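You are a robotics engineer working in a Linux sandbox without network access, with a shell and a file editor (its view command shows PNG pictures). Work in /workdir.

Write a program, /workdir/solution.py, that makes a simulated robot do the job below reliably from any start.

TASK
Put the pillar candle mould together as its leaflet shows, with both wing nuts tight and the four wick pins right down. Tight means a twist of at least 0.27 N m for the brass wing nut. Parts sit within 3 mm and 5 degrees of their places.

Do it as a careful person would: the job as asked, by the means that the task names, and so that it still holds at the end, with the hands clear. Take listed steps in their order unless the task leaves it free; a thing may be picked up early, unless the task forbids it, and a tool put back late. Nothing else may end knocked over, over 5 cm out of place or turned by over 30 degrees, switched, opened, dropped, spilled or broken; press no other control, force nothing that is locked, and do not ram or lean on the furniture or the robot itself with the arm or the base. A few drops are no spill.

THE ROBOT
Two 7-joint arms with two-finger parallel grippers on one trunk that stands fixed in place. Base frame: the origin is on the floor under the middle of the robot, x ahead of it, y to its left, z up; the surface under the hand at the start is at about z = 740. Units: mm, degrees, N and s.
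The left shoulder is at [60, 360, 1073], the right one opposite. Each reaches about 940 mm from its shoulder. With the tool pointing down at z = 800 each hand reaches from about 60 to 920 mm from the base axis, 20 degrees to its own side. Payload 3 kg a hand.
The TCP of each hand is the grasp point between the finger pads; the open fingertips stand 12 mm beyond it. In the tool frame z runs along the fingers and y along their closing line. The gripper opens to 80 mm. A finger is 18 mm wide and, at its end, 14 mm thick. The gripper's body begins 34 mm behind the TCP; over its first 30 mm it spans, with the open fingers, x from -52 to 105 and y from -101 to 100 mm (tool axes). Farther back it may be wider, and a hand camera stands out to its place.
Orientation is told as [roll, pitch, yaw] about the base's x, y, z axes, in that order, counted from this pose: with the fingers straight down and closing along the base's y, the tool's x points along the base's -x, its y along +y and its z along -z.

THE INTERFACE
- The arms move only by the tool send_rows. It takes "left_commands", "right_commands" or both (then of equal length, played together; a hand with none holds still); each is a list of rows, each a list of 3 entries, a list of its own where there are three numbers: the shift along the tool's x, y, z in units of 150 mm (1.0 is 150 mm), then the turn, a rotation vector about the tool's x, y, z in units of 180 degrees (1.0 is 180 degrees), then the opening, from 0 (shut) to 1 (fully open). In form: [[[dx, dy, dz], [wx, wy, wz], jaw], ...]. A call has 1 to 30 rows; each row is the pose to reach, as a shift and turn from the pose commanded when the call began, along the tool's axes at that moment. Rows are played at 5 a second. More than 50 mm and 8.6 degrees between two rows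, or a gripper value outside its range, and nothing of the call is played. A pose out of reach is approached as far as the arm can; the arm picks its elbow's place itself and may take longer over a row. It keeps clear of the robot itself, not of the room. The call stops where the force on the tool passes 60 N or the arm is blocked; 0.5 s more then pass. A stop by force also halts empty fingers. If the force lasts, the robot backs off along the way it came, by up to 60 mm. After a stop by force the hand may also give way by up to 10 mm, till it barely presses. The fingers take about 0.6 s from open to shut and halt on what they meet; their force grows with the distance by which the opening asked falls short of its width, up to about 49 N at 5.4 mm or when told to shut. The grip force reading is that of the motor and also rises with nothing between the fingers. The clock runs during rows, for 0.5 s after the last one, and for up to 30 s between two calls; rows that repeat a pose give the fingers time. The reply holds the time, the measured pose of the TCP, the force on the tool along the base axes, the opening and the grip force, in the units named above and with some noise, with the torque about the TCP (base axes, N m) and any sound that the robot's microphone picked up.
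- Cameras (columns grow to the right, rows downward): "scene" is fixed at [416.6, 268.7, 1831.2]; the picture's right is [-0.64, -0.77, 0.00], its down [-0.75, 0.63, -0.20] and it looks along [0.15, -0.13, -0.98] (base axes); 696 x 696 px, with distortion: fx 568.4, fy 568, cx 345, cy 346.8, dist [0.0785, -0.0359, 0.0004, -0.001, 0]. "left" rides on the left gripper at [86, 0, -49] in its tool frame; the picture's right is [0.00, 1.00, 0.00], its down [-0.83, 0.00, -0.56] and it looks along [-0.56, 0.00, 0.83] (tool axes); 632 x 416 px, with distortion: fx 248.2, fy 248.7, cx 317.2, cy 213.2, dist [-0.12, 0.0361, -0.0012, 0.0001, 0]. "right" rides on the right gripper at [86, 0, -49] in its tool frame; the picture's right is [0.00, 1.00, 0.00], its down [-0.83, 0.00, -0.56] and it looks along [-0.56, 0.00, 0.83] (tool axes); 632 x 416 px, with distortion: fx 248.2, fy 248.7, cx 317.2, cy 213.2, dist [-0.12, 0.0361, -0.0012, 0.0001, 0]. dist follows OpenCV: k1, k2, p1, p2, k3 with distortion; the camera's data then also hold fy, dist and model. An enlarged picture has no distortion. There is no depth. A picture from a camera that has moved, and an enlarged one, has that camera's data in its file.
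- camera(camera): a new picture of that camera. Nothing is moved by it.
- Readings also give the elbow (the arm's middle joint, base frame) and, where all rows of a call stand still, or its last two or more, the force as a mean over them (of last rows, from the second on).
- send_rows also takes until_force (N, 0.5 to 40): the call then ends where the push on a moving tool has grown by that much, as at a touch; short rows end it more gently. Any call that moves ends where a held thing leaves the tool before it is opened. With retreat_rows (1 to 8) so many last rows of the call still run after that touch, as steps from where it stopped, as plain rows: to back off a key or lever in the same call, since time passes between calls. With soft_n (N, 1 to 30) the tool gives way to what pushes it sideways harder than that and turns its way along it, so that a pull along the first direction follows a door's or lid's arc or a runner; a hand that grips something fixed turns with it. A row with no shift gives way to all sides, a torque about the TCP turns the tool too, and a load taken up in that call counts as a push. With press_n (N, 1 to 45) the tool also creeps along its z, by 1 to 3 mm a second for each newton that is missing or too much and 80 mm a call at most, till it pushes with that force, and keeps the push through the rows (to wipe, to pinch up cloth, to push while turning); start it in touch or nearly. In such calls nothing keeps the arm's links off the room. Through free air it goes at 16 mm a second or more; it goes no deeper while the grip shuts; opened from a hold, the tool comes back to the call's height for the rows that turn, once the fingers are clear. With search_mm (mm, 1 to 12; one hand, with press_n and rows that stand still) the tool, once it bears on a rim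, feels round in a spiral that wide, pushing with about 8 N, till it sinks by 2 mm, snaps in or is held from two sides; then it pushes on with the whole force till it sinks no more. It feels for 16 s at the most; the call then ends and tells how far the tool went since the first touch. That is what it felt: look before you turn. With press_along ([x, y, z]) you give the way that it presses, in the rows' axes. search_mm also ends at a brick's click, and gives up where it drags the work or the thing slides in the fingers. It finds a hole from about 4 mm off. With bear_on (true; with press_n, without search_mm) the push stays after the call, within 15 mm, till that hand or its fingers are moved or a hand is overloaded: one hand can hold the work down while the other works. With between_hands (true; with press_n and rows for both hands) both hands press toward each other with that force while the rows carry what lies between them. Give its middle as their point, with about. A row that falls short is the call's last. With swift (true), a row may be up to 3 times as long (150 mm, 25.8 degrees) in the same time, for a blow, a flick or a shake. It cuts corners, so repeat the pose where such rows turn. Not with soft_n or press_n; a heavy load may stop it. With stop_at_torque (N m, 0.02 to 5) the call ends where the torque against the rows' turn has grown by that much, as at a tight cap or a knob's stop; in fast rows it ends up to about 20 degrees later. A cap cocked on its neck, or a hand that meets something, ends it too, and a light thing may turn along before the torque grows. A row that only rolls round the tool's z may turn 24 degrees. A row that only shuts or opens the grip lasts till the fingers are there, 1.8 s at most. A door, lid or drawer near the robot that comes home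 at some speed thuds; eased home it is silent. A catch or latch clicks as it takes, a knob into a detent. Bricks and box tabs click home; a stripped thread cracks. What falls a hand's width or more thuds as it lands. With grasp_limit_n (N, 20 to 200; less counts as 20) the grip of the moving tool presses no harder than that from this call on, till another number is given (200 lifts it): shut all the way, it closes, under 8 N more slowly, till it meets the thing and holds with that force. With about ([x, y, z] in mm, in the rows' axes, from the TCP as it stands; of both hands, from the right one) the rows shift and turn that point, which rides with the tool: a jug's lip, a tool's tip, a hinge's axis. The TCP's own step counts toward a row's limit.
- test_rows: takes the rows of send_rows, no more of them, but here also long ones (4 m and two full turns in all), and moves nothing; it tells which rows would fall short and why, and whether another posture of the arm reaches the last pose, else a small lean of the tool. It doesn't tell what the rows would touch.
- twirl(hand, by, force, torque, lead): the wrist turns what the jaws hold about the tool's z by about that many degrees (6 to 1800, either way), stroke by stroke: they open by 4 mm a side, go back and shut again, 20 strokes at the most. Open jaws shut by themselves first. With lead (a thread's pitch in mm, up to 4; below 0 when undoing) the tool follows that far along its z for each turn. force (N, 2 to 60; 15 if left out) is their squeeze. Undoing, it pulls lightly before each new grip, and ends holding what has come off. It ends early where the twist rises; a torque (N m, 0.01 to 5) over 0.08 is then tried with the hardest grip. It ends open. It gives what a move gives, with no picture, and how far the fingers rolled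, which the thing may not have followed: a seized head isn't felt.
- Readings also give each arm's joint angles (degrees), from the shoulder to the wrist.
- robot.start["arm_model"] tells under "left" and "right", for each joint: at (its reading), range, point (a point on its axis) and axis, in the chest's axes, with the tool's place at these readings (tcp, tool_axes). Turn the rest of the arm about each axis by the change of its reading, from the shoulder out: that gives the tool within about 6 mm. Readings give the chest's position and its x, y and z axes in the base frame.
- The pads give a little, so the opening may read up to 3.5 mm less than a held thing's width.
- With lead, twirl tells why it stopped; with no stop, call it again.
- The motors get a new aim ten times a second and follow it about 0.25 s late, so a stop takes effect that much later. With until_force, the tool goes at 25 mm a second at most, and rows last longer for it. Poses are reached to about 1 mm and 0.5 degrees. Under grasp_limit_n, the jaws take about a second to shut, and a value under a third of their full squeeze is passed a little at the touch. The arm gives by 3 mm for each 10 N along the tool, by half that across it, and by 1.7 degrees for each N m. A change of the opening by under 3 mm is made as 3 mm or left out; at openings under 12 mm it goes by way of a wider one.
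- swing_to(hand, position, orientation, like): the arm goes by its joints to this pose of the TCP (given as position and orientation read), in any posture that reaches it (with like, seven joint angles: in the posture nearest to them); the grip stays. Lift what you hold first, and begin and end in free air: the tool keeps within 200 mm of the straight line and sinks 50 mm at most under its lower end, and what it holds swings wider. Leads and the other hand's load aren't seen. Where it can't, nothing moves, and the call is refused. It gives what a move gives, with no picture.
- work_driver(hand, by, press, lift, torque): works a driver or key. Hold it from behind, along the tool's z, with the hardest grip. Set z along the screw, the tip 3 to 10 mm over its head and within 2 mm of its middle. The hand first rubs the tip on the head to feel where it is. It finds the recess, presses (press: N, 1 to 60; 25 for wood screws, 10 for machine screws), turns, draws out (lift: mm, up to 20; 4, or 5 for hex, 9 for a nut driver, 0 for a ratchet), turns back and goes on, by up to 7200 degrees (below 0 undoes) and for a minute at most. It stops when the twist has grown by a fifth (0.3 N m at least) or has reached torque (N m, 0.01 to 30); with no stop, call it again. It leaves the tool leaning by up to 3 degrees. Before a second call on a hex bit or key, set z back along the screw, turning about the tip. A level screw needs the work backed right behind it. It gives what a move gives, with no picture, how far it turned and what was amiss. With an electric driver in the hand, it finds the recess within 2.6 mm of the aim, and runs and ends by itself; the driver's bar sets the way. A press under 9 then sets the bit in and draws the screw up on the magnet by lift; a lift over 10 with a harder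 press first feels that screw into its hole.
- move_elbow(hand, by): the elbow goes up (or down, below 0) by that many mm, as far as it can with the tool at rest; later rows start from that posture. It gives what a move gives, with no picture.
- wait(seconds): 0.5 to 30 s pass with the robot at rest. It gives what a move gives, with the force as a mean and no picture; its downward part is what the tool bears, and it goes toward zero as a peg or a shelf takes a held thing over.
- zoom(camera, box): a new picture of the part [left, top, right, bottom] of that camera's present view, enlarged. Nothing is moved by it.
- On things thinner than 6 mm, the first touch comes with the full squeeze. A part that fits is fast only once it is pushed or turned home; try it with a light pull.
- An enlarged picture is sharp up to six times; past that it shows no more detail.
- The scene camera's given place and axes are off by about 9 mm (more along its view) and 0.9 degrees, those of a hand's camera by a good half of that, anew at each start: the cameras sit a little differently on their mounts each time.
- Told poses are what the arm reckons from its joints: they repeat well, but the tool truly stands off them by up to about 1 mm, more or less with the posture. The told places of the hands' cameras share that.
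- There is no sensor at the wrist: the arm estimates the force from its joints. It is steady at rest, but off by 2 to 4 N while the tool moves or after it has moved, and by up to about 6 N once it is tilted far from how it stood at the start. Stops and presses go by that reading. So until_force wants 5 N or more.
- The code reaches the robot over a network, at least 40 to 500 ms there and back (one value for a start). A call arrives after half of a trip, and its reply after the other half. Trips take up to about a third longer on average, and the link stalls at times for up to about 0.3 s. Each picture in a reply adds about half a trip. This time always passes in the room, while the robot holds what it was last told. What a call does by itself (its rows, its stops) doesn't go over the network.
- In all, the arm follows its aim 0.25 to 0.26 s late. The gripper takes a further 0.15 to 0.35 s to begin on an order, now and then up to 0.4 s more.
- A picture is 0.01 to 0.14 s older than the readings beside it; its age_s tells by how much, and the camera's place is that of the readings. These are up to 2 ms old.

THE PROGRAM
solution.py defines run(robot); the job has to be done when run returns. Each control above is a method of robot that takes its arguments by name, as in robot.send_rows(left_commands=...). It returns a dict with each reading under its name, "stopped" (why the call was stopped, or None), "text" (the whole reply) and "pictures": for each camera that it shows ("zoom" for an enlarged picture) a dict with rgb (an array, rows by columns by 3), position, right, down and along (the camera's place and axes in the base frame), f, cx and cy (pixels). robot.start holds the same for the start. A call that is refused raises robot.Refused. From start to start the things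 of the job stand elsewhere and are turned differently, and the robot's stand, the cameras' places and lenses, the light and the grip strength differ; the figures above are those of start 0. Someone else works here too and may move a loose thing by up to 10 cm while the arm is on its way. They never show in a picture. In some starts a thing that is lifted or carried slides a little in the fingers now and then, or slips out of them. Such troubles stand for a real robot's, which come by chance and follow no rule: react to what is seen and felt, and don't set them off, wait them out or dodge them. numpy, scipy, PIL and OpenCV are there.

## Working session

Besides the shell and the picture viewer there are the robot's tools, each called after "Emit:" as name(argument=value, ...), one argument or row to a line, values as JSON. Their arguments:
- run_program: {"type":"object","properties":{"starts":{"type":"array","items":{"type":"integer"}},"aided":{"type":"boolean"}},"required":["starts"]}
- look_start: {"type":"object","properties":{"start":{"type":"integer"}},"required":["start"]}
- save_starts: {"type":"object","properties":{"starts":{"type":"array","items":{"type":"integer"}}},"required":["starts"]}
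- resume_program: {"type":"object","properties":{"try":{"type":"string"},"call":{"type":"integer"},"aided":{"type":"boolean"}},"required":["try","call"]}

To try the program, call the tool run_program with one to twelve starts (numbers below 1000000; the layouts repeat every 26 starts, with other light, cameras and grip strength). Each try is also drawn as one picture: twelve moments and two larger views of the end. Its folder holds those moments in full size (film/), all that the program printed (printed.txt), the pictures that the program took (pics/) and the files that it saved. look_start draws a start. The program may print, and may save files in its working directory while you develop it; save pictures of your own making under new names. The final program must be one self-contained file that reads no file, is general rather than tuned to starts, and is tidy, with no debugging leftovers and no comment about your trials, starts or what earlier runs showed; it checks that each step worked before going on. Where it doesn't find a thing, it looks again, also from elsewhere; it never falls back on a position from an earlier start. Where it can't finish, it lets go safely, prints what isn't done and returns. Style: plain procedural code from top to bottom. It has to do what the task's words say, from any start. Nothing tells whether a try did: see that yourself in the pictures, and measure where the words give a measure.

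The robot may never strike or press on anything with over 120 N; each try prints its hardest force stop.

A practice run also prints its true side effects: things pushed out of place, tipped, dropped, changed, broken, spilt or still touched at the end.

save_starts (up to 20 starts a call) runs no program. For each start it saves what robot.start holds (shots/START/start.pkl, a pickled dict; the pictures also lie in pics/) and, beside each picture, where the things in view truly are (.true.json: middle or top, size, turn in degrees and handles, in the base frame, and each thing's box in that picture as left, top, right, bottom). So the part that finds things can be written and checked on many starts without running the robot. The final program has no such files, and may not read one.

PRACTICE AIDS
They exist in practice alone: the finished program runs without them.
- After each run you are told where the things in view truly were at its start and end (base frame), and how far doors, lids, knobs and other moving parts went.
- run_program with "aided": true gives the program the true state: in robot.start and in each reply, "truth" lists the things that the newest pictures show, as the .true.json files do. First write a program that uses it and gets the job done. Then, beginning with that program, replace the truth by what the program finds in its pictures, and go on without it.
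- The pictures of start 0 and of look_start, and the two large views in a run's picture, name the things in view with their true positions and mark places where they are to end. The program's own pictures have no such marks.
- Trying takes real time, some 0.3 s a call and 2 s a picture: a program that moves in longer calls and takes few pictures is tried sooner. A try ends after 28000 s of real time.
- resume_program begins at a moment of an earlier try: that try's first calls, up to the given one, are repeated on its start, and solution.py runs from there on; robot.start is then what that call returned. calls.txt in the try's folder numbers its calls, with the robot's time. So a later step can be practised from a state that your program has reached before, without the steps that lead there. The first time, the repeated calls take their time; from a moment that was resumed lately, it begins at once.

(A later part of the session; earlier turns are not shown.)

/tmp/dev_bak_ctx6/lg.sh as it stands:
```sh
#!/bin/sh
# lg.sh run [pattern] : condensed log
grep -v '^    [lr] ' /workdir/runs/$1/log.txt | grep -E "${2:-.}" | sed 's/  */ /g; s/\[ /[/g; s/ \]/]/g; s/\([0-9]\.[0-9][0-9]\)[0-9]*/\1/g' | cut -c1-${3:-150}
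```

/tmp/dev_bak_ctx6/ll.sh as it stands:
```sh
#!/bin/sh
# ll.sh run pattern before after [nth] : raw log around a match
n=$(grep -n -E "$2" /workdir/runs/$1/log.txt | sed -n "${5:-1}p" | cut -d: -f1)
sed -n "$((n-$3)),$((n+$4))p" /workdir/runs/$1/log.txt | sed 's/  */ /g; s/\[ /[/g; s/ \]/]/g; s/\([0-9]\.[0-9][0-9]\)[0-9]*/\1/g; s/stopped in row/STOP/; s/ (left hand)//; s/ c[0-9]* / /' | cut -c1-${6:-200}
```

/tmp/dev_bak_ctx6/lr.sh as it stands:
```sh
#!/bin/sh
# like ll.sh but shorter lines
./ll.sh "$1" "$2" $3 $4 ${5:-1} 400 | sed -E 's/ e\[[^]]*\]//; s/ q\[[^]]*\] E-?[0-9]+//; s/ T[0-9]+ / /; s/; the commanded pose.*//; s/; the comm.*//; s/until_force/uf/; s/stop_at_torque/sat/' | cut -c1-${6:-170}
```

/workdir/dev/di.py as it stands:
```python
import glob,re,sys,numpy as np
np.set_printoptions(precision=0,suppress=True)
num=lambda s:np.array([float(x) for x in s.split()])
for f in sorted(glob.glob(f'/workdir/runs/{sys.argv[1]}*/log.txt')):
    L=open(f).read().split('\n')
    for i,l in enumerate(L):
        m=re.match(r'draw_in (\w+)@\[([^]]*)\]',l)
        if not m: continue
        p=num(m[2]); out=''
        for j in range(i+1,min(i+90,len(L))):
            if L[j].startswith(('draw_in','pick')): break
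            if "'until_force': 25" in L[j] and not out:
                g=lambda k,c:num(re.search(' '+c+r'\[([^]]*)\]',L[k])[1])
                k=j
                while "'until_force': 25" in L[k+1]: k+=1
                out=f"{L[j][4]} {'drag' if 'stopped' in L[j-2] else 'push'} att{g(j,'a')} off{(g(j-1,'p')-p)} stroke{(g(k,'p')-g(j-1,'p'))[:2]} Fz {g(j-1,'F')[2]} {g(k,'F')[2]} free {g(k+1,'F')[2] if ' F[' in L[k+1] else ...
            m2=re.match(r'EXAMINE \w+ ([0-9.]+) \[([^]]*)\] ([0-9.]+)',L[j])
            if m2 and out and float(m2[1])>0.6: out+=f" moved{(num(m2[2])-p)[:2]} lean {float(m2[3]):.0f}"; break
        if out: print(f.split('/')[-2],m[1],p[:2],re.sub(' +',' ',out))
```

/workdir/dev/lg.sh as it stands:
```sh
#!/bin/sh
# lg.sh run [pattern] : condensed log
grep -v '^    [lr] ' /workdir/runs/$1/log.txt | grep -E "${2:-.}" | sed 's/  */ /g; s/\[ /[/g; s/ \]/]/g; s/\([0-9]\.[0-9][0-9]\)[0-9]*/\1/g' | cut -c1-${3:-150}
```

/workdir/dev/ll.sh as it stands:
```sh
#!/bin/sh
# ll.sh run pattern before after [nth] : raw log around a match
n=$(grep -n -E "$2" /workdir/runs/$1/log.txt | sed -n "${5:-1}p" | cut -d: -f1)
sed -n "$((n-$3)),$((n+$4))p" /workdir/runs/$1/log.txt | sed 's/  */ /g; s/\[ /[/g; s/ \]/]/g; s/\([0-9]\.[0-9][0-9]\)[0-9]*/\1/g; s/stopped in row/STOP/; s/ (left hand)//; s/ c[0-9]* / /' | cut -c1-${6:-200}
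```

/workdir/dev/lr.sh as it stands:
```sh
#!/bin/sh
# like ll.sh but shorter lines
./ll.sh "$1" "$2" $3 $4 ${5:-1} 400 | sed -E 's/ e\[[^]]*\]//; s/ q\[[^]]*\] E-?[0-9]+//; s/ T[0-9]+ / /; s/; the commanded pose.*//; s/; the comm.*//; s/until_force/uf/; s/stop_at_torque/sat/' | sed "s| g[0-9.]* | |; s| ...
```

```bash
cd /workdir/dev; ./lr.sh 049_start0 "=== pin -27" 0 100 1 130 | cut -c1-130; cat fm.py
```

```text
=== pin -27.0 t1460.2 T3667
pick pin@[583.51 -120.65 745.] namespace(hand='left', position=array([
 l 2r p[684.2 215.8 928.7] a[52.3 0. -0.1] F[-1. -0.7 -3.2] Tz-0.12 o25.9 t1462.3 
 l 9r p[582. -119.9 928.9] a[52.3 0. -0.1] F[-1.1 -0.1 -1.1] Tz-0.14 o25.9 t1465.1 
 fit pin v151 q0.94 n67 d[1.49 4.13 -0.06] r[1.77 -0.94 1.13]
 l 3r p[582.3 -119.8 884.1] a[52.3 0. 0.2] F[-0.4 0.5 -0.4] Tz-0.14 o25.9 t1466.8 
 l 5r p[582.5 -119.6 859.3] a[52.3 0. 0.2] F[-1.2 0.4 0.3] Tz-0.16 o25.9 t1468.7 {'uf': 10} 
 l 3r p[582.6 -119.7 859.4] a[52.3 0. 0.2] F[-1.2 0.4 0.5] Tz-0.18 o12.7 t1470.5 {'grasp_limit_n': 200} 
insert pin@[585. -116.52 744.94] -27.0 51.28
 l 7r p[582.5 -119.8 1000.5] a[52.3 -0. 0.2] F[-0.8 -0.2 -1.7] Tz-0.24 o12.7 t1472.7 
 l 8r p[676.6 163.3 1000.] a[51.5 1.7 0.5] F[-1.7 1.1 -0.6] Tz-0.21 o12.7 t1475.1 
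 l 2r p[676.5 162.6 978.4] a[51. 2.2 0.5] F[-1.1 0.3 -0.7] Tz-0.07 o12.7 t1476.2 
 fit pin v152 q0.94 n65 d[-0.77 -0.71 -0.31] r[0.33 -0.4 0.03]
 fit guide v152 q0.91 n75 d[0. 0.52 0.] r[-0. -0. 0.]
ARM [0. 0.52 0.] 0.91
 l 2r p[675.9 164.3 970.6] a[50.9 2.2 0.5] F[-0.4 -0.4 0.] Tz-0.2 o12.7 t1477.7 
 l 19r p[676.3 163.5 884.1] a[50.9 2.2 0.5] F[-1.1 -0.1 0.2] Tz-0.1 o12.7 t1482.3 {'uf': 8} 
REST pin -5.18 [-1.1 -0.1 0.2]
 l 3r p[676.2 163.5 884.1] a[51.4 2.2 0.5] F[-1.2 -0.1 0.5] Tz0.07 o23.8 t1484.0 
 l 4r p[676.1 163.5 944.6] a[51.4 2.2 0.5] F[-1.9 -0.9 -1.4] Tz-0.29 o23.8 t1485.6 
press_down pin@[676.88 163.44 769.81]
 l 2r p[676.7 163.7 939.8] a[47.4 0.4 -0.3] F[-1.9 -0.4 -0.3] Tz-0.26 o0.0 t1487.2 
 l 2r p[676. 163. 925.9] a[47.4 0.1 -0.1] F[-1.7 -0.2 0.1] Tz0.0 o0.0 t1488.3 
 l 3r p[676.1 162.9 926.] a[47.4 0.1 -0.1] F[-1.7 -0.2 0.1] Tz0.01 o0.0 t1489.7 
 l 2r p[676.2 162.7 914.8] a[47.4 0.1 -0.1] F[-1.7 0. 0.8] Tz-0.11 o0.0 t1490.8 
 l 19r p[676.8 163.3 880.6] a[47.4 -0.1 0.1] F[-1.5 -0.1 1.6] Tz-0.15 o0.0 t1495.2 {'uf': 10} STOP 18: the force on the tool chang
PRESS -0.39 [-1.5 -0.1 1.6] None
 l 2r p[675.2 162.9 883.5] a[47.4 -0.1 0.1] F[-0.4 -0.3 -1.3] Tz-0.06 o0.0 t1496.3 
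 l 2r p[675.8 163.7 926.3] a[47.4 -0.1 0.1] F[-0.3 -0.1 -0.3] Tz-0.38 o35.1 t1498.0 
 fit pin v153 q0.62 n31 d[-0.93 0.4 -0.09] r[0.43 0.09 -0.01]
=== pin 27.0 t1498.0 T3722
pick pin@[666.83 -82.59 745.] namespace(hand='left', position=array([6
 l 2r p[676.4 163.5 928.9] a[47.4 -0.1 0.1] F[-0.5 -0.4 -1.5] Tz-0.34 o25.9 t1499.8 
 l 7r p[666.2 -82.8 929.2] a[48.5 -0. -0.1] F[-0.8 0.6 -0.7] Tz-0.05 o25.9 t1502.1 
 fit pin v154 q0.92 n68 d[-3.16 2.11 -0.05] r[0.66 1.53 -0.16]
 l 3r p[666.7 -81.6 883.9] a[49. -0. -0.1] F[-0.9 0.2 -0.3] Tz-0.11 o25.9 t1503.8 
 l 5r p[666.5 -82.5 859.3] a[49. -0. -0.1] F[-0.1 0.6 0.8] Tz-0.16 o25.9 t1505.8 {'uf': 10} 
 l 3r p[666.4 -82.5 859.7] a[49. 0.1 -0.2] F[-0.4 0.7 1.6] Tz-0.15 o12.4 t1507.6 {'grasp_limit_n': 200} 
insert pin@[663.67 -80.48 744.95] 27.0 46.60
 l 7r p[666.6 -81.5 999.7] a[49. -0. -0.1] F[-0.5 -1. -1.6] Tz-0.17 o12.4 t1509.7 
 l 6r p[666.8 109.7 999.7] a[46.4 -0.1 1.3] F[-1.5 -0.2 -1.3] Tz-0.36 o12.4 t1511.8 
 l 2r p[667. 109.3 978.7] a[46.4 -0.1 1.3] F[-1.1 0. 0.] Tz-0.13 o12.4 t1512.9 
 fit pin v155 q0.89 n65 d[-0.09 -1.78 0.94] r[0.81 0.1 -0.02]
 fit guide v155 q0.89 n74 d[-0.02 0.2 -0.] r[-0. -0. 0.]
ARM [-0.02 0.2 -0.] 0.89
 l 2r p[665.5 109.4 971.9] a[46.9 -0.6 0.8] F[-2.1 0. -0.4] Tz-0.09 o12.4 t1514.5 
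 l 19r p[665.7 109.5 885.5] a[46.9 -0.6 0.8] F[-1.5 -0.7 1.] Tz-0.24 o12.4 t1519.0 {'uf': 8} 
REST pin -5.05 [-1.5 -0.7 1.]
 l 3r p[665.7 109.5 885.5] a[46.9 -0.6 0.8] F[-1.5 -0.7 1.1] Tz-0.23 o23.5 t1520.5 
 l 4r p[665.4 109.7 945.9] a[46.9 -0.6 0.8] F[-0.6 0.2 -1.7] Tz-0.26 o23.5 t1522.1 
press_down pin@[667.26 110.02 769.95]
 l 2r p[667.2 109.6 940.4] a[42.7 -0. -0.1] F[-0.4 0.5 0.2] Tz-0.35 o0.0 t1523.7 
 l 2r p[666.9 109.4 925.7] a[42.7 -0. -0.1] F[0.2 -0.2 0.5] Tz-0.28 o0.0 t1524.9 
 l 3r p[666.9 109.4 925.8] a[42.7 -0. -0.1] F[0.2 -0.2 0.5] Tz-0.27 o0.0 t1526.2 
 l 2r p[666.8 109.9 914.6] a[42.7 -0. -0.2] F[-1.3 0. 0.7] Tz-0.1 o0.0 t1527.4 
 l 19r p[668.1 109.8 880.6] a[42.7 -0. -0.2] F[-0.6 0. 0.2] Tz-0.28 o0.0 t1531.8 {'uf': 10} STOP 18: the force on the tool changed
PRESS -0.39 [-0.6 0. 0.2] None
 l 2r p[665.9 110.2 883.5] a[42.7 0. -0.1] F[-0.1 -0.7 -1.4] Tz-0.17 o0.0 t1532.9 
 l 2r p[666.2 110.1 926.4] a[42.7 -0. -0.1] F[-1. -0.6 -1.6] Tz-0.4 o35.1 t1534.5 
 fit pin v156 q0.94 n34 d[-0.22 0.67 -0.3] r[0.51 -0.01 -0.03]
=== pin 81.0 t1534.5 T3780
pick pin@[547.05 -137.37 745.] namespace(hand='left', position=array([
 l 2r p[666.1 110.3 928.1] a[42.7 0. -0.2] F[-1. -0.4 -2.5] Tz-0.29 o25.9 t1536.7 
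 l 8r p[545.7 -137.1 929.2] a[39.4 -0.2 0.1] F[-1.8 0. -1.1] Tz-0.21 o25.9 t1539.3 
 fit pin v157 q0.93 n69 d[-2.62 1.04 -0.06] r[0.69 1.93 1.86]
 l 3r p[548.3 -136.8 883.6] a[39.4 -0.2 0.1] F[-0.2 -0.2 -1.] Tz-0.11 o25.9 t1541.0 
 l 5r p[548.5 -137.5 859.1] a[39.4 -0.2 0.1] F[0. 0.6 0.7] Tz-0.26 o25.9 t1543.0 {'uf': 10} 
 l 3r p[548.5 -137.4 859.2] a[39.4 -0.2 0.1] F[0. 0.7 0.8] Tz-0.26 o12.7 t1544.8 {'grasp_limit_n': 200} 
insert pin@[544.43 -136.33 744.94] 81.0 42.17
 l 7r p[548.2 -137.1 1000.2] a[39.4 -0.2 0.1] F[-1.5 -1. -1.9] Tz-0.26 o12.7 t1546.9 
 l 6r p[659.2 57.8 999.3] a[41.9 -1.4 1.9] F[-1.8 -1. -1.] Tz-0.17 o12.7 t1548.9 
 l 2r p[658.4 57.1 978.3] a[41.9 -1.3 1.9] F[-0.9 -0.1 -0.6] Tz-0.3 o12.7 t1550.0 
 fit pin v158 q0.88 n68 d[-1.08 -0.78 -0.08] r[0.07 -0.02 -0.]
 fit guide v158 q0.19 n22 d[-0.16 0.16 -0.] r[-0. -0. -0.]
ARM [-0.16 0.16 -0.] 0.18
 l 2r p[658.2 57.9 970.3] a[41.9 -1.3 1.9] F[-0.9 0.5 0.] Tz-0.18 o12.7 t1551.7 
 l 19r p[658. 56.7 884.] a[41.9 -1.3 1.9] F[-0.9 0. 0.9] Tz-0.29 o12.7 t1556.2 {'uf': 8} 
REST pin -5.14 [-0.9 0. 0.9]
 l 3r p[658. 56.7 883.9] a[42.4 -1.3 1.9] F[-0.8 -0.2 0.9] Tz-0.21 o23.5 t1558.0 
 l 4r p[657.8 56.7 943.8] a[42.4 -1.3 1.9] F[-1.1 -1.1 -1.4] Tz-0.24 o23.5 t1559.5 
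press_down pin@[658.59 56.6 769.85]
 l 2r p[658.8 57.4 939.8] a[38.2 0.4 0.] F[-0.4 -1.6 -0.7] Tz-0.22 o0.0 t1560.7 
 l 2r p[658.6 57.3 925.7] a[38.2 0.4 0.] F[-0.3 -1.6 0.1] Tz-0.14 o0.0 t1561.9 
 l 3r p[658.6 57.4 925.9] a[38.2 0.4 0.] F[-0.2 -1.6 0.1] Tz-0.13 o0.0 t1563.2 
 l 2r p[658.2 57.4 915.] a[38.2 0.4 0.] F[-0.5 -1.2 0.1] Tz-0.25 o0.0 t1564.5 
 l 19r p[658.8 55.9 878.7] a[38.2 0.2 0.3] F[-2.3 0. 0.8] Tz-0.24 o0.0 t1569.0 {'uf': 10} STOP 19: the force on the tool changed b
PRESS -2.29 [-2.3 0. 0.8] None
 l 2r p[658.3 58.4 884.] a[38.2 0.2 0.3] F[-2. -1.3 -1.6] Tz-0.27 o0.0 t1570.1 
 l 2r p[658.4 57.2 926.1] a[38.2 0.2 0.3] F[-1.7 -0.2 -1.2] Tz-0.12 o35.1 t1571.3 
 fit pin v159 q0.22 n10 d[-0.34 -0.09 0.01] r[-0.39 -0.33 -0.02]
Setback: the pin is not seen in its place
clear_hand left
 l 3r p[658.4 57.3 925.7] a[38.2 0.2 0.3] F[-1.7 -0.1 -1.1] Tz-0.09 o42.9 t1574.6 
 l 2r p[658.4 57.3 925.7] a[38.2 0.2 0.3] F[-1.7 -0.2 -1.1] Tz-0.1 o42.9 t1575.8 
clear_hand right
 r 3r p[379.8 -520.7 1099.5] a[-0. 0. 0.] F[-1.1 -1.8 -2.5] Tz0.02 o57.0 t1578.6 
 r 2r p[379.8 -520.7 1099.5] a[-0. 0. 0.] F[-1.3 -1.7 -2.4] Tz0.02 o57.0 t1579.7 
look_at_mould 
 l 2r p[658.3 57.2 929.6] a[38.2 0.2 0.3] F[-1.4 -0.5 -2.] Tz-0.14 o79.9 t1580.9 
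 l 7r p[671.5 137.7 930.] a[-9.2 0.1 0.3] F[-1. -1.3 0.] Tz-0.34 o79.9 t1583.1 
 l 21r p[670.7 137. 930.1] a[-165.8 0. 0.] F[-0.4 -0.2 -0.5] Tz-0.14 o79.9 t1588.4 
# fm.py scale cols run:view ... : overlays from several runs
exec(open('/workdir/dev/off.py').read())
import sys
ims=[]
for a in sys.argv[3:]:
    if ':' in a: r,a=a.split(':'); d=f'/workdir/runs/{r}/'
    v=loadv(d+f'v{int(a):03d}.pkl'); im=v.rgb.copy()
    for f in sorted(glob.glob(d+f'f{int(a):03d}_*')):
        name,guess,spread,reach,bl,axes,pose,q,*sh=pickle.load(open(f,'rb'))
        overlay(v,sh[0],pose,bl,im,(255,0,255) if q>0.6 else (255,255,0))
    cv2.putText(im,f'{r[-2:]}:{a}',(5,25),0,0.8,(255,255,255),2); ims.append(im)
show(ims,int(sys.argv[2]),float(sys.argv[1]))
```

```bash
cd /workdir/dev; python3 fm.py 0.7 3 049_start0:146 147 149 152 155 156 && echo ok
```

```text
ok
```

View /workdir/dev/m.png

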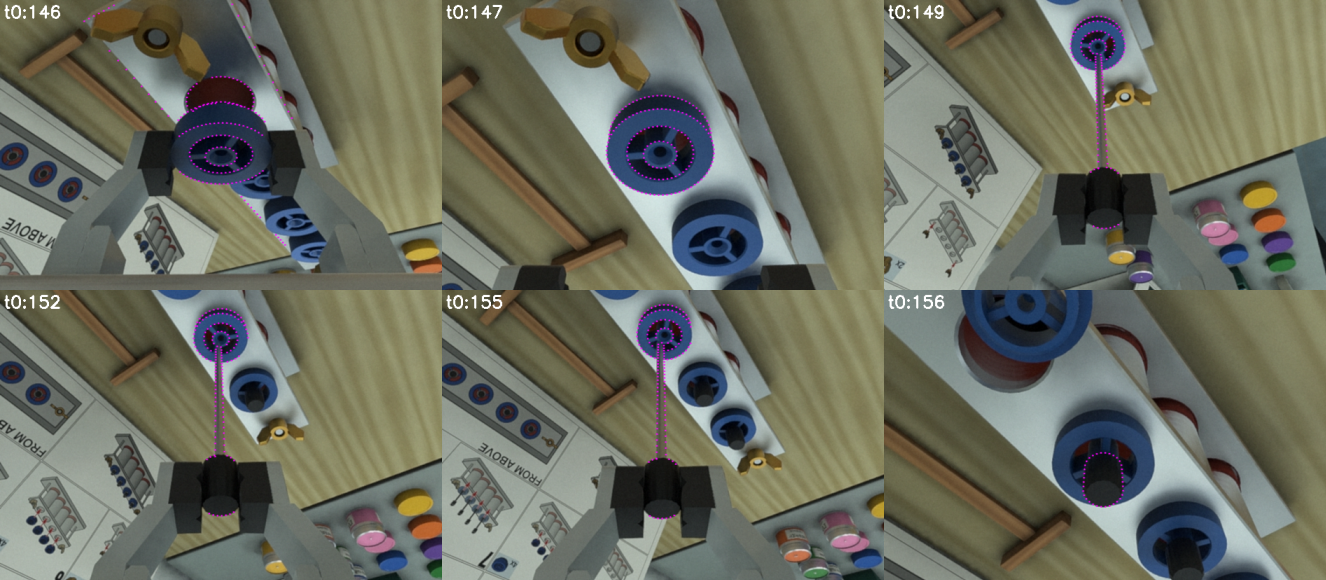

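```bash
cd /workdir/runs/049_start0; ls | grep -v -E '^(f|v)[0-9]' | head -30; ls film; grep -n -i -E "sound|thud|click|hear" log.txt | cut -c1-60,150-330 | head
```

```text
calls.txt
end.state
film
film.png
guide.state
log.txt
nut.state
pics
pin.state
plate.state
plug.state
printed.txt
snug.state
solution.py
tube.state
00_0s.png
01_52s.png
02_112s.png
03_200s.png
04_313s.png
05_486s.png
06_704s.png
07_871s.png
08_1073s.png
09_1391s.png
10_1721s.png
11_2094s.png
141:    l 21r e[ 22.66 224.84  -0.51] p[693.4 422.7 896.4] a45 -130] E94 t218.4 T275 c21  stopped in row 6 (left hand): the held thing left the tool; the commanded p {"left joints allow a turn about the tool's z of": [110.0, -280.0], 'heard'
```

```bash
cd /workdir/dev; python3 fm.py 0.7 3 049_start0:148 151 154 158 160 161 && echo ok
```

```text
ok
```

View /workdir/dev/m.png

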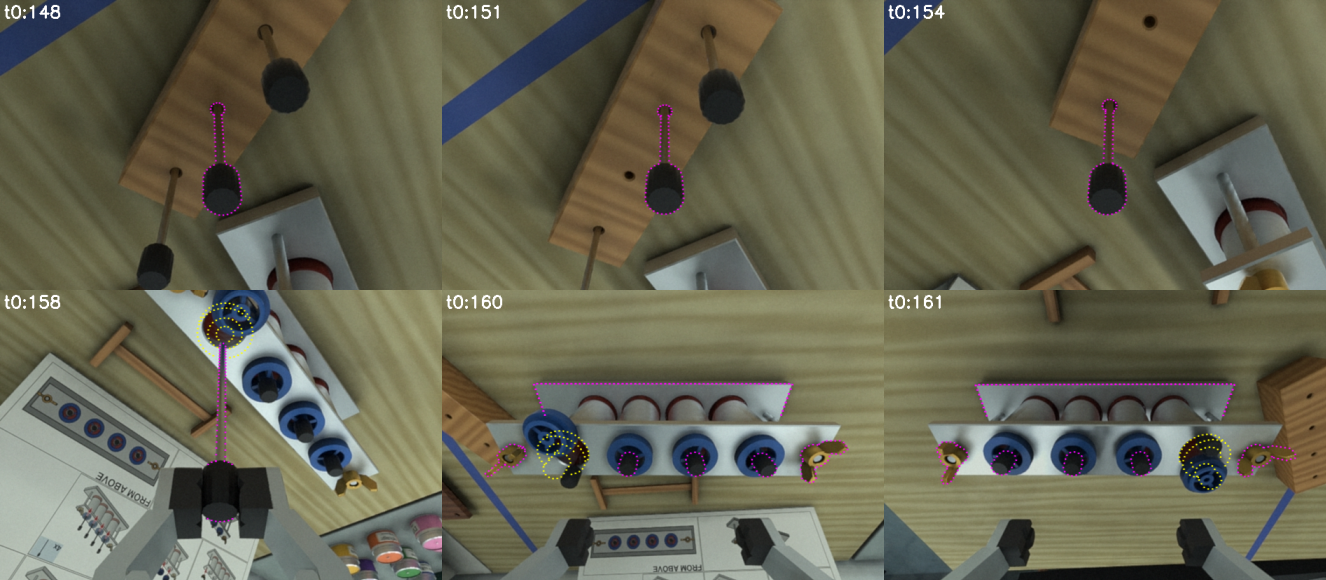

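```bash
cd /workdir/dev; ./lg.sh 049_start11 "" 120 | awk '/=== guide/{f=1} f' | head -70; for k in plug tube plate nut guide pin; do echo -n "$k: "; for d in ../runs/04[89]_*; do grep -E "^(insert|ARM)" $d/log.txt | awk -v k=$k '/^insert/{split($2,a,"@"); c=a[1]} /^ARM/&&c==k{printf "%.2f\n",$NF}'; done | sort | head -12 | tr '\n' ' '; echo; done
```

```text
=== guide -81.0 t1038.4 T2930
pick guide@[553.49 -125.64 734.9] namespace(hand='left', position=array([
 fit guide v107 q0.96 n170 d[-0.35 -0.14 -0.13] r[-0. 0. 1.06]
insert guide@[553.14 -125.78 734.77] -81.0 -64.99
 fit guide v108 q0.85 n118 d[0.49 -0.47 -0.85] r[0.05 0.3 -0.02]
 fit plate v108 q0.85 n112 d[1.74 0.68 0.] r[0. 0. -0.]
ARM [1.74 0.68 0.] 0.84
REST guide 0.76 [-0.3 -0.2 1.7]
 fit guide v109 q0.95 n163 d[3.12 -0.64 -0.13] r[-0.21 -0.06 0.07]
Setback: the guide is not seen in its place
clear_hand left
clear_hand right
look_at_mould 
 fit stand v110 q1.00 n152 d[0.29 -0.19 -0.03] r[-0. -0. -0.01]
 fit stand v110 q1.00 n152 d[0. 0.01 -0.03] r[-0. -0. -0.]
audit_loose_parts 
audit_mould [namespace(hand='left', lens={'position'
 fit guide v110 q0.89 n143 d[2.54 0.05 0.03] r[-0.12 -0.01 0.04]
 fit nut v110 q0.77 n57 d[0.15 -0.24 0.43] r[0.02 0.03 -2.27]
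 fit nut v110 q0.89 n62 d[0.22 0.61 0.83] r[0.03 -0.07 -4.13]
STATE guide t1102.1
=== guide -81.0 t1102.1 T2994
look_at_mould 
 fit stand v117 q0.99 n151 d[-0.04 0.09 -0.03] r[-0. 0. 0.]
 fit stand v117 q0.99 n151 d[0.01 -0. -0.03] r[-0. 0. 0.]
 fit guide v117 q0.90 n147 d[2.72 -0.06 -0.05] r[-0.01 -0.02 0.03]
=== guide -27.0 t1116.9 T3005
pick guide@[746.13 9.23 734.9] namespace(hand='left', position=array([7
 fit guide v119 q0.95 n170 d[0.12 0.97 -0.08] r[-0.02 -0. 0.51]
insert guide@[746.25 10.2 734.82] -27.0 -93.72
 fit guide v120 q0.82 n111 d[0.15 -0.07 -0.66] r[0.08 0.22 -0.]
 fit plate v120 q0.61 n107 d[1.57 0.55 -0.] r[-0. 0. -0.]
ARM [1.57 0.55 -0.] 0.60
REST guide 0.14 [1. -0.3 1.4]
 fit guide v121 q0.96 n167 d[2.45 -0.19 -0.15] r[-0.28 0.03 0.04]
=== guide 27.0 t1143.7 T3040
pick guide@[836.4 -133.55 734.9] namespace(hand='right', position=array([
 fit guide v122 q0.96 n160 d[0.2 0.38 0.31] r[0. -0.04 -0.21]
set_down guide@[836.61 -133.17 735.21]
 fit guide v123 q0.82 n111 d[0.51 -0.25 -0.63] r[-0.15 0.11 0.05]
pick guide@[539.76 40.11 734.9] namespace(hand='left', position=array([5
 fit guide v124 q0.97 n169 d[1.02 1. -0.13] r[0. 0. 2.33]
insert guide@[540.78 41.11 734.77] 27.0 63.75
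 fit guide v125 q0.93 n124 d[0.49 -0.19 -0.38] r[-0.19 0.36 -0.03]
 fit plate v125 q0.93 n101 d[1.47 -0.3 -0.] r[0. 0. -0.]
ARM [1.47 -0.3 -0.] 0.93
REST guide 0.46 [-0.1 -0.1 2.]
 fit guide v126 q0.94 n163 d[1.05 0.03 -0.39] r[0.21 0.04 0.05]
=== guide 81.0 t1202.8 T3103
draw_in guide@[864.26 -30.41 734.9]
 fit guide v127 q0.92 n172 d[-1.93 -1.27 0.1] r[0.01 0.03 0.27]
examine guide@[856.2 -54.89 735.] [856.2 -54.89 751.9]
 recognise guide v[128, 129] at [856.2 -54.89 751.9]
EXAMINE guide 0.88 [864.97 -33.59 744.47] 0.92
draw_in guide@[864.89 -33.51 734.9]
 fit guide v130 q0.95 n173 d[-0.97 -0.45 0.22] r[0.03 0.04 0.44]
examine guide@[837.9 -74.3 735.12] [837.91 -74.31 751.9]
 recognise guide v[131, 132] at [837.91 -74.31 751.9]
EXAMINE guide 0.90 [869.53 -30.52 744.62] 0.57
draw_in guide@[869.49 -30.46 734.9]
 fit guide v133 q0.92 n174 d[-0.99 -0.25 0.2] r[0.02 0.03 -0.12]
examine guide@[862.36 -53.92 735.1] [862.36 -53.92 751.9]
 recognise guide v[134, 135] at [862.36 -53.92 751.9]
EXAMINE guide 0.89 [870.97 -32.83 744.54] 0.77
draw_in guide@[870.92 -32.75 734.9]
Setback: there is no room to grip the guide
clear_hand left
clear_hand right
look_at_mould 
 fit stand v136 q0.72 n152 d[-0.34 -0.06 -0.02] r[0. 0. 0.03]
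plug: 0.59 0.63 0.64 0.64 0.65 0.69 0.69 0.70 0.71 0.72 0.73 0.73 
tube: 0.00 0.00 0.00 0.00 0.00 0.00 0.00 0.00 0.00 0.00 0.00 0.00 
plate: 0.88 0.91 0.92 0.96 0.97 0.97 0.97 0.97 0.97 0.97 0.97 0.97 
nut: 0.60 0.63 0.65 0.69 0.69 0.71 0.71 0.73 0.73 0.73 0.74 0.74 
guide: 0.39 0.47 0.56 0.61 0.64 0.69 0.70 0.71 0.72 0.73 0.74 0.74 
pin: 0.19 0.67 0.80 0.84 0.85 0.86 0.86 0.86 0.87 0.87 0.88 0.88 
```

```bash
cd /workdir/dev; for n in 1 2 3; do ./lr.sh 049_start11 "^draw_in" 0 15 $n 140 | grep -v "^ l" ; echo; done; python3 di.py 04 2>&1 | tail -40
```

```text
draw_in guide@[864.26 -30.41 734.9]
 r 2r p[380.7 -519.5 1101.1] a[-0.1 0.2 0.2] F[0.5 0.1 0.7] Tz-0.01 o59.6 t1226.3 
 r 20r p[772.3 -65.9 934.] a[145.2 -0.1 -0.2] F[0.9 -0.6 0.5] Tz0.18 o59.6 t1231.2 
 r 6r p[772.1 -66.8 934.8] a[145.2 0. 36.] F[1.1 0.3 1.8] Tz0.1 o59.6 t1233.1 
 r 4r p[858.8 -30.1 934.3] a[145.2 -0. 35.9] F[1.6 0.3 1.6] Tz0.07 o59.6 t1234.8 
 r 4r p[859.4 -29.8 837.3] a[145.2 0. 36.] F[1.5 0.8 2.5] Tz0.29 o59.6 t1236.3 
 fit guide v127 q0.92 n172 d[-1.93 -1.27 0.1] r[0.01 0.03 0.27]
 r 3r p[859.4 -29.7 837.7] a[145.2 0. 36.] F[1.6 0.8 2.5] Tz0.27 o0.0 t1239.0 
 r 2r p[857.4 -31.1 838.2] a[145.2 0. 36.] F[1.4 0.8 0.9] Tz0.22 o0.0 t1240.1 
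 r 21r p[857.8 -31.2 779.7] a[145.2 0. 36.] F[0.4 1. 2.9] Tz0.22 o0.0 t1245.1 {'uf': 7} 
 r 10r p[857.8 -31.1 766.] a[145.2 -0. 35.9] F[0.3 -0.5 2.8] Tz0.1 o0.0 t1247.4 {'uf': 7} STOP 8 (right hand): the force on the tool changed
 r 2r p[857.3 -31. 766.] a[145.2 0.1 36.] F[0.8 0. 5.1] Tz0.08 o0.0 t1248.6 
 r 10r p[847. -70. 764.2] a[145.2 0. 36.] F[0.3 1.3 1.5] Tz0.13 o0.0 t1251.3 {'uf': 25} 
 r 3r p[846.2 -69.7 813.5] a[145.2 0. 36.] F[0. 1. 1.7] Tz0.1 o0.0 t1252.7 

draw_in guide@[864.89 -33.51 734.9]
 r 2r p[763.2 -121.9 1075.1] a[36.3 -0. 0.2] F[0.7 0.3 1.2] Tz0.04 o59.6 t1297.5 
 r 14r p[772.1 -68.6 934.6] a[137.1 0.1 0.] F[0.8 0.5 1.1] Tz0.05 o59.6 t1301.0 
 r 5r p[772.2 -68.4 934.3] a[137.1 -0.1 29.8] F[0.3 0.1 1.4] Tz0.1 o59.6 t1302.8 
 r 4r p[861.8 -31.4 935.1] a[137.3 -0.2 30.] F[1. 0. 1.2] Tz0.13 o59.6 t1304.5 
 r 4r p[862. -32.2 837.7] a[137.2 -0.2 30.1] F[0.3 0.2 1.3] Tz0.04 o59.6 t1306.0 
 fit guide v130 q0.95 n173 d[-0.97 -0.45 0.22] r[0.03 0.04 0.44]
 r 3r p[862. -32.2 837.9] a[136.8 -0.2 30.1] F[0.7 0.2 1.7] Tz0.06 o0.0 t1308.5 
 r 2r p[860.8 -32.8 838.1] a[136.8 -0.2 30.1] F[0.4 0.5 1.5] Tz0.01 o0.0 t1309.7 
 r 21r p[860.5 -32.5 779.] a[136.8 -0.2 30.1] F[0.9 0.6 2.3] Tz0.06 o0.0 t1314.8 {'uf': 7} 
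 r 10r p[860.3 -32.7 765.6] a[136.8 -0.2 30.] F[0.7 -0.1 3.2] Tz0.1 o0.0 t1316.8 {'uf': 7} STOP 6 (right hand): the force on the tool change
 r 2r p[862.1 -33.2 765.4] a[136.7 -0.1 30.1] F[0.6 -0.5 5.3] Tz0.15 o0.0 t1318.0 
 r 18r p[818. -99.5 763.] a[136.8 -0.2 30.1] F[2.4 1.6 1.8] Tz0.19 o0.0 t1322.3 {'uf': 25} 
 r 3r p[817.8 -100.1 813.8] a[136.8 -0.2 30.1] F[0.9 0.3 1.] Tz0.07 o0.0 t1323.6 
examine guide@[837.9 -74.3 735.12] [837.91 -74.31 751.9]
 r 3r p[817.8 -99.9 859.4] a[137. -0.1 30.2] F[1.1 0.2 0.6] Tz-0.16 o80.1 t1325.0 

draw_in guide@[869.49 -30.46 734.9]
 r 2r p[782.7 -112.6 985.9] a[35.2 0.1 -0.1] F[0.5 1.3 0.4] Tz0.07 o59.9 t1360.9 
 r 15r p[772.9 -68.1 935.7] a[145.2 -0. -0.2] F[0.6 -0.3 0.] Tz0.05 o59.9 t1364.6 
 r 6r p[772.5 -67.8 934.5] a[145.3 0.1 36.] F[1. 0.5 1.4] Tz0.19 o59.9 t1366.5 
 r 4r p[864.5 -29.5 935.1] a[145.4 0.1 35.8] F[-0.4 -0.3 0.7] Tz-0.03 o59.9 t1368.1 
 r 4r p[864.5 -30.3 838.] a[145.3 0.1 35.9] F[0.5 0.3 2.4] Tz0.13 o59.9 t1369.6 
 fit guide v133 q0.92 n174 d[-0.99 -0.25 0.2] r[0.02 0.03 -0.12]
 r 3r p[864.7 -29.4 837.8] a[145. -0.2 36.2] F[0.4 0.5 2.3] Tz0.13 o0.0 t1372.1 
 r 2r p[863.6 -29.7 838.1] a[145. -0.1 36.2] F[1. 0.6 2.2] Tz0.17 o0.0 t1373.2 
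 r 21r p[863.6 -29.7 779.6] a[145. -0.1 36.2] F[-0.4 -0.3 1.7] Tz-0.04 o0.0 t1378.2 {'uf': 7} 
 r 10r p[864. -30.4 765.8] a[145. -0.2 36.2] F[0.1 0.2 1.8] Tz-0.04 o0.0 t1380.5 {'uf': 7} STOP 8 (right hand): the force on the tool change
 r 2r p[863.5 -29.8 765.9] a[145. -0.1 36.3] F[0.3 -0.3 4.6] Tz-0.03 o0.0 t1381.6 
 r 10r p[853.2 -68.5 763.4] a[145. -0.1 36.2] F[1.2 0.6 0.9] Tz0.02 o0.0 t1384.4 {'uf': 25} 
 r 3r p[852.6 -68.2 812.5] a[145. -0.2 36.2] F[0.7 0.9 0.7] Tz0.13 o0.0 t1385.8 
examine guide@[862.36 -53.92 735.1] [862.36 -53.92 751.9]
 r 5r p[853. -68.4 889.] a[145.1 0.1 36.1] F[1.3 0.2 0.6] Tz0.2 o79.5 t1387.6 

040_start2 nut [533. 317.] l push att[-31. -0. 0.] off[ 3. 6. 19.] stroke[23. 76.] Fz 2.4 0.4 free -0.1 moved[ 2. -1.] lean 90
040_start2 nut [535. 316.] l push att[-48. 0. -0.] off[ 4. 6. 20.] stroke[-80. -1.] Fz 0.6 0.1 free -0.9 moved[-2. -2.] lean 90
040_start2 nut [533. 314.] l push att[-24. -0. 0.] off[ 4. 6. 19.] stroke[-77. -25.] Fz 2.4 0.1 free -0.4 moved[-1. -0.] lean 90
040_start2 nut [532. 314.] l push att[-48. 0. -0.] off[ 4. 6. 19.] stroke[23. 76.] Fz 1.2 1.0 free -0.3 moved[1. 1.] lean 90
040_start2 nut [534. 315.] l push att[ 24. -15. 0.] off[ 7. 7. 21.] stroke[-77. 25.] Fz 1.4 0.6 free 0.3 moved[-6. 2.] lean 90
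040_start2 nut [527. 316.] l push att[-48. -0. -0.] off[ 3. 5. 19.] stroke[-76. -24.] Fz 1.1 1.2 free 0.6
040_start7 nut [541.  34.] l push att[-21. -0. 0.] off[ 2. 6. 19.] stroke[-48. 64.] Fz -1.9 -3.0 free -1.6 moved[-3. 9.] lean 90
040_start7 nut [538.  43.] l push att[-28. -0. 0.] off[ 3. 7. 19.] stroke[-67. -47.] Fz 0.0 -1.7 free -1.1 moved[-9. -6.] lean 1
041_start15 plug [941. 419.] l drag att[-111. 0. -36.] off[-4. 0. 35.] stroke[-33. 21.] Fz 0.5 3.5 free 3.3
041_start15 plug [909. 444.] l drag att[ 67. -15. 31.] off[ 6. -5. 36.] stroke[-74. 25.] Fz 1.3 7.4 free 7.4
041_start2 nut [533. 317.] l push att[-31. -0. -0.] off[3. 6. 5.] stroke[24. 76.] Fz 1.3 0.1 free -0.3
042_start10 plug [933. 414.] l drag att[-96. 0. -36.] off[ 5. 0. 31.] stroke[-40. -0.] Fz 3.3 3.9 free 1.0 moved[-39. 0.] lean 1
042_start3 nut [652. 258.] l push att[-7. -0. -0.] off[-10. -31. 7.] stroke[ 6. 50.] Fz 2.5 -0.4 free -0.8 moved[ 4. 39.] lean 91
042_start3 nut [655. 298.] l drag att[ 23. -30. 0.] off[-3. 6. 21.] stroke[-6. 38.] Fz 6.1 4.6 free -1.4 moved[-7. 38.] lean 90
042_start5 pin [550. 635.] l drag att[118. -0. 20.] off[112. 11. 18.] stroke[-101. -80.] Fz 3.4 4.6 free -0.8 moved[4. 0.] lean 89
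042_start5 pin [554. 635.] l drag att[118. 0. 30.] off[112. 10. 18.] stroke[-101. -79.] Fz 3.2 2.7 free 0.0 moved[-35. 0.] lean 90
042_start5 pin [519. 640.] l drag att[-56. -0. -20.] off[116. 10. 16.] stroke[-61. -49.] Fz 3.5 2.8 free 0.0
048_start10 plug [933. 414.] l drag att[-112. 0. -36.] off[ 5. -1. 31.] stroke[-40. 0.] Fz 3.3 5.6 free 1.0 moved[-35. -1.] lean 1
048_start14 pin [633. -59.] l push att[-57. -0. -15.] off[ -1. -14. 13.] stroke[42. 28.] Fz 3.0 3.5 free 2.6 moved[98. 52.] lean 88
048_start14 pin [634. -55.] l push att[-58. 0. -0.] off[-10. -20. 13.] stroke[42. 27.] Fz 2.4 3.4 free 1.3 moved[97. 47.] lean 88
048_start15 plug [940. 419.] l drag att[65. -0. 36.] off[-4. -1. 36.] stroke[-122. 43.] Fz 2.8 2.1 free -0.5 moved[-8. 3.] lean 1
048_start15 plug [932. 422.] l drag att[65. 0. 36.] off[ 3. -1. 31.] stroke[-122. 44.] Fz 2.8 3.9 free -0.4 moved[-122. 43.] lean 2
048_start15 guide [ 887. -138.] r drag att[178. 15. 30.] off[-3. 4. 31.] stroke[ -5. -79.] Fz 2.4 0.0 free -1.4 moved[ 3. -13.] lean 0
048_start15 guide [ 890. -150.] r drag att[177. 15. 30.] off[-4. 3. 31.] stroke[ -3. -39.] Fz 2.8 0.1 free -0.6 moved[ 1. -20.] lean 0
048_start4 nut [ 642. -134.] l drag att[-67. -0. -36.] off[10. 2. 24.] stroke[-128. -15.] Fz 6.3 4.5 free -0.8 moved[-122. -12.] lean 91
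049_start0 guide [636.  53.] l push att[63. 15. -0.] off[ 35. -22. 1.] stroke[-44. 22.] Fz 0.9 -1.3 free -1.7 moved[-23. 7.] lean 57
049_start10 plug [933. 414.] l drag att[72. -0. 36.] off[ 6. -1. 31.] stroke[-38. 12.] Fz 4.5 5.4 free 1.3 moved[-89. -28.] lean 179
049_start11 guide [864. -30.] r drag att[145. 0. 36.] off[-7. -1. 31.] stroke[-10. -39.] Fz 5.1 1.5 free 1.7 moved[ 1. -3.] lean 1
049_start11 guide [865. -34.] r drag att[137. -0. 30.] off[-3. 0. 30.] stroke[-44. -66.] Fz 5.3 1.8 free 1.0 moved[5. 3.] lean 1
049_start11 guide [869. -30.] r drag att[145. -0. 36.] off[-6. 1. 31.] stroke[-10. -39.] Fz 4.6 0.9 free 0.7 moved[ 1. -2.] lean 1
049_start15 plug [941. 419.] l drag att[65. -0. 36.] off[-4. -1. 36.] stroke[-32. 24.] Fz 3.7 -1.6 free -0.4 moved[-1. 1.] lean 1
049_start15 plug [939. 420.] l drag att[65. -0. 36.] off[-4. -1. 35.] stroke[-122. 43.] Fz 2.0 -0.9 free 0.0 moved[-12. 4.] lean 1
049_start15 plug [927. 424.] l drag att[66. -0. 36.] off[ 4. -2. 31.] stroke[-37. 13.] Fz 1.9 3.5 free -0.9 moved[-51. 21.] lean 2
049_start15 guide [ 888. -139.] r drag att[178. 22. 30.] off[ 3. 7. 31.] stroke[ -3. -77.] Fz 2.2 6.9 free -1.4 moved[ -2. -74.] lean 1
049_start8 guide [ 892. -174.] r drag att[103. -15. 20.] off[-1. 3. 29.] stroke[-68. -42.] Fz 3.2 4.0 free -1.4 moved[-70. -43.] lean 1
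```

```bash
cd /workdir/dev; python3 fm.py 0.7 3 049_start11:127 128 129 130 131 133 && echo ok
```

```text
ok
```

View /workdir/dev/m.png

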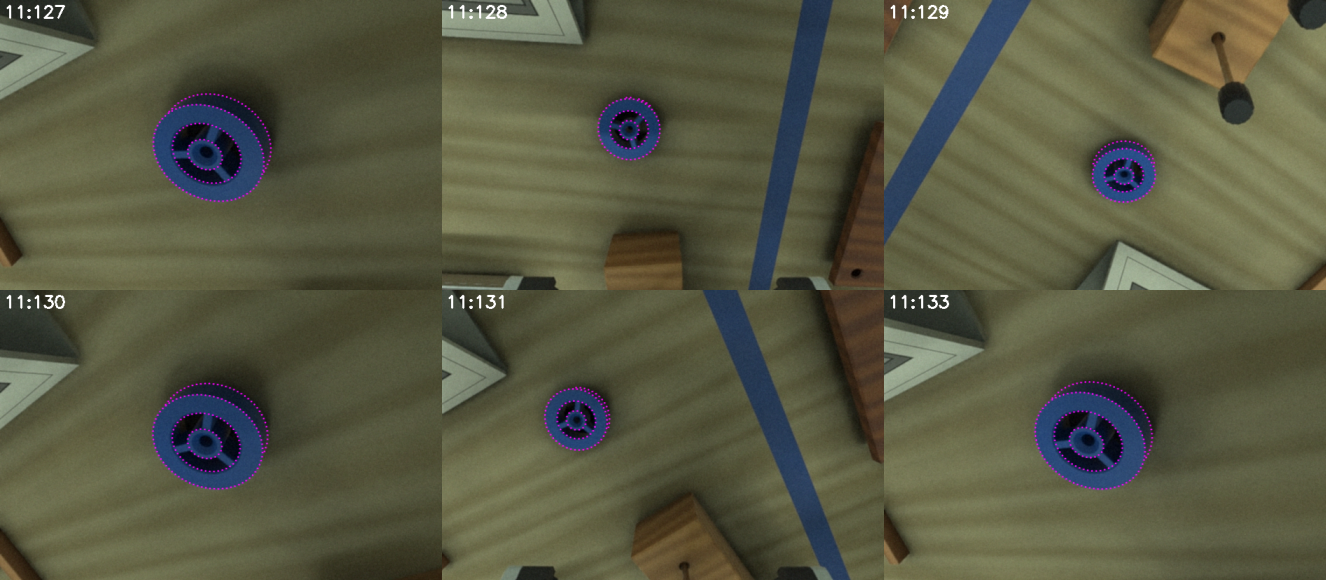

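```bash
cd /workdir/dev; cat plan.py; cat off.py | head -60; nproc
```

```text
# offline dry run of the planner over the saved surveys
exec(open('/workdir/dev/off.py').read())
import sys,time
def check(hand,position,attitude):
    bad=''
    for p,a in route(hand,vec(*position),vec(*attitude)):
        st=length(wrist_place(hand,p,frame(a))-SHOULDER[hand])
        if st>718: bad=f' !{st:.0f}'
    S.at[hand],S.att[hand]=vec(*position),vec(*attitude)
    return bad
for s in [int(a) for a in sys.argv[1:]] or list(range(1,16))+[26]:
    for k,v in pickle.load(open(f'/workdir/dev/st{s}.pkl','rb')).items(): setattr(S,k,v)
    S.at={h:PARK[h].copy() for h in SIDE}; S.att={h:vec(0,0,0) for h in SIDE}; out=[]; t=time.time()
    for kind,seat in open_places():
        part=min(loose(kind),key=lambda c:getattr(best_grip(c),'cost',np.inf)); g=best_grip(part); note=''
        if not g:
            class X(Exception): pass
            def approach(part,way): raise X(way)
            try: draw_in(part)
            except X as e:
                way=e.args[0]; tb=e.__traceback__.tb_next.tb_frame.f_locals; part.pose=(part.pose[0]+tb['shift'],part.pose[1]); g=best_grip(part)
                out.append(f"DRAW {way.hand[0]}{way.attitude.round()} gap{way.gap:.0f} st{stretch(way.hand,way.position,way.attitude):.0f} by{tb['shift'][:2].round()} {time.time()-t:.0f}s")
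            except Trouble: pass
        if kind!='nut':
          if not g: note='NOGRIP'
          else:
            S.jaw[g.hand]=WIDTH[kind]+13
            note=check(g.hand,hover(g),g.attitude); S.at[g.hand]=g.position
            part.hand,part.held=g.hand,chain(inverse((g.position,frame(g.attitude))),part.pose)
            w=best_seating(part,seat)
            if not w:
                l=cheapest(landings(part,free_spots(part.pose[0])),WIDTH[kind]+11)
                note+=f' relay{l.position[:2].round()}c{l.cost:.0f}'+check(g.hand,l.position+12*UP,l.attitude) if l and kind not in('plate','pin') else ' NOSEAT'
            else:
                note+=check(g.hand,w.position+(ENTRY[kind]+12-20*(kind=='pin'))*UP,w.attitude)+(f' seat{w.cost:.0f}' if w.cost>{'plate':40,'guide':20}.get(kind,15) else '')
            if note or g.cost>12: note=f'{g.hand[0]}{g.attitude[:2].round()}c{g.cost:.0f}'+note
            S.at['right'],S.att['right']=PARK['right'].copy(),vec(0,0,0)
        if note: out.append(f'{kind}{part.pose[0][:2].round()}{note}')
        part.held,part.seat,part.done=None,seat,True; part.pose=home(kind,seat),S.stand[1]
    print(s,'; '.join(out).replace('.','').replace('  ',' ').replace('[ ','['))
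import pickle, glob, json, numpy as np, cv2
from types import SimpleNamespace
np.set_printoptions(suppress=True, linewidth=200, precision=2)
for f in sorted(glob.glob('/workdir/dev/p[0-9]_*.py')): exec(open(f).read())
def loadv(f):
    v = SimpleNamespace(**pickle.load(open(f,'rb')))
    v.soft = cv2.GaussianBlur(np.float32(v.rgb), (0, 0), 0.8)
    return v
def show(ims, cols=2, scale=1.0, out='/workdir/dev/m.png'):
    ims=[np.dstack([m]*3) if m.ndim==2 else m for m in ims]
    ims=[cv2.resize(np.uint8(np.clip(np.nan_to_num(m),0,255)),None,fx=scale,fy=scale,interpolation=cv2.INTER_AREA if scale<1 else cv2.INTER_CUBIC) for m in ims]
    w=max(m.shape[1] for m in ims); h=max(m.shape[0] for m in ims)
    W=np.zeros((h*((len(ims)+cols-1)//cols),w*cols,3),np.uint8)
    for i,m in enumerate(ims): W[i//cols*h:i//cols*h+m.shape[0], i%cols*w:i%cols*w+m.shape[1]]=m
    cv2.imwrite(out,W[...,::-1])
def truth(s):
    T={}
    for t in json.load(open(f'/workdir/shots/{s%26}/pics/000_scene.true.json'))['things']:
        T.setdefault(t['name'].split()[-1],[]).append(t)
    return T

def overlay(view, shape, pose, blockers=(), im=None, col=(255,0,255)):
    if im is None: im=view.rgb.copy()
    pts,n,_=outline(view,shape,pose,blockers)
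    if len(pts):
        for u,v in project(view,carry(pose,pts)): cv2.circle(im,(int(u*16),int(v*16)),10,col,-1,cv2.LINE_AA,4)
    return im
def setup(s):
    S.table=740.; S.wood={}; S.mount_error={'left':np.zeros(6)}
    V=[loadv(f'/workdir/runs/008_start{s}/{n}.pkl') for n in ['o0','o1','o2','o3','o4','c0','c1','c2']]
    learn_wood(V[0]); sc,st=find_bar(V[:5],'stand'); M=[]; Q=[]
    for v in V:
        p,q,m=fit([v],SHAPES['stand'],st,(10,10,10,.7,.7,3),25,rods(st)); Q.append(round(q,2))
        if q>0.5: M+=m
    st=solve_mount('left',M,st,vec(30,30,30,5)); S.table=st[0][2]; S.stand=st
    for v in V: v.eye=nudged(v.told,S.mount_error['left'])
    return V,sc,Q
def oldview(f):
    pic,r=pickle.load(open(f,'rb')); told=camera_pose(pic); m=np.load('/workdir/dev/cal0.npy')[:6]
    o=r['left_orientation']; tool=(np.array(r['left_position']), turn('xyz',o)@frame((0,0,0)))
    v=SimpleNamespace(hand='left',lens=pic,rgb=pic['rgb'],told=told,eye=nudged(told,m),tool=tool)
    v.soft=cv2.GaussianBlur(np.float32(v.rgb),(0,0),0.8); v.hidden=cover(v,[carry(tool,p) for p in fingers(r['left_opening'])],4)
    return v
def tri(views,pix):
    return least_squares(lambda P: np.concatenate([project(v,P)[0]-p for v,p in zip(views,pix)]), [600,0,760.])
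def shapefit(views, make, g0, poses, spread, iters=3, blockers=(), steps=(0.5,0.15)):
    g=np.array(g0,float)
    for it in range(iters):
        poses=[fit(views,make(g),p,spread,0,blockers)[0] for p in poses]
        blur=[cv2.GaussianBlur(v.soft,(0,0),1.8 if it<1 else 0.6) for v in views]
        def cost(g):
            c=0
            for p in poses:
                for v,b in zip(views,blur):
                    pts,n,sh=outline(v,make(g),p,blockers)
                    if len(pts)>5: c+=np.sqrt(contrast(b,project(v,carry(p,pts)),n,sh)).mean()
            return c
        best=cost(g)
        for st in steps:
            for i in range(len(g)):
2
```

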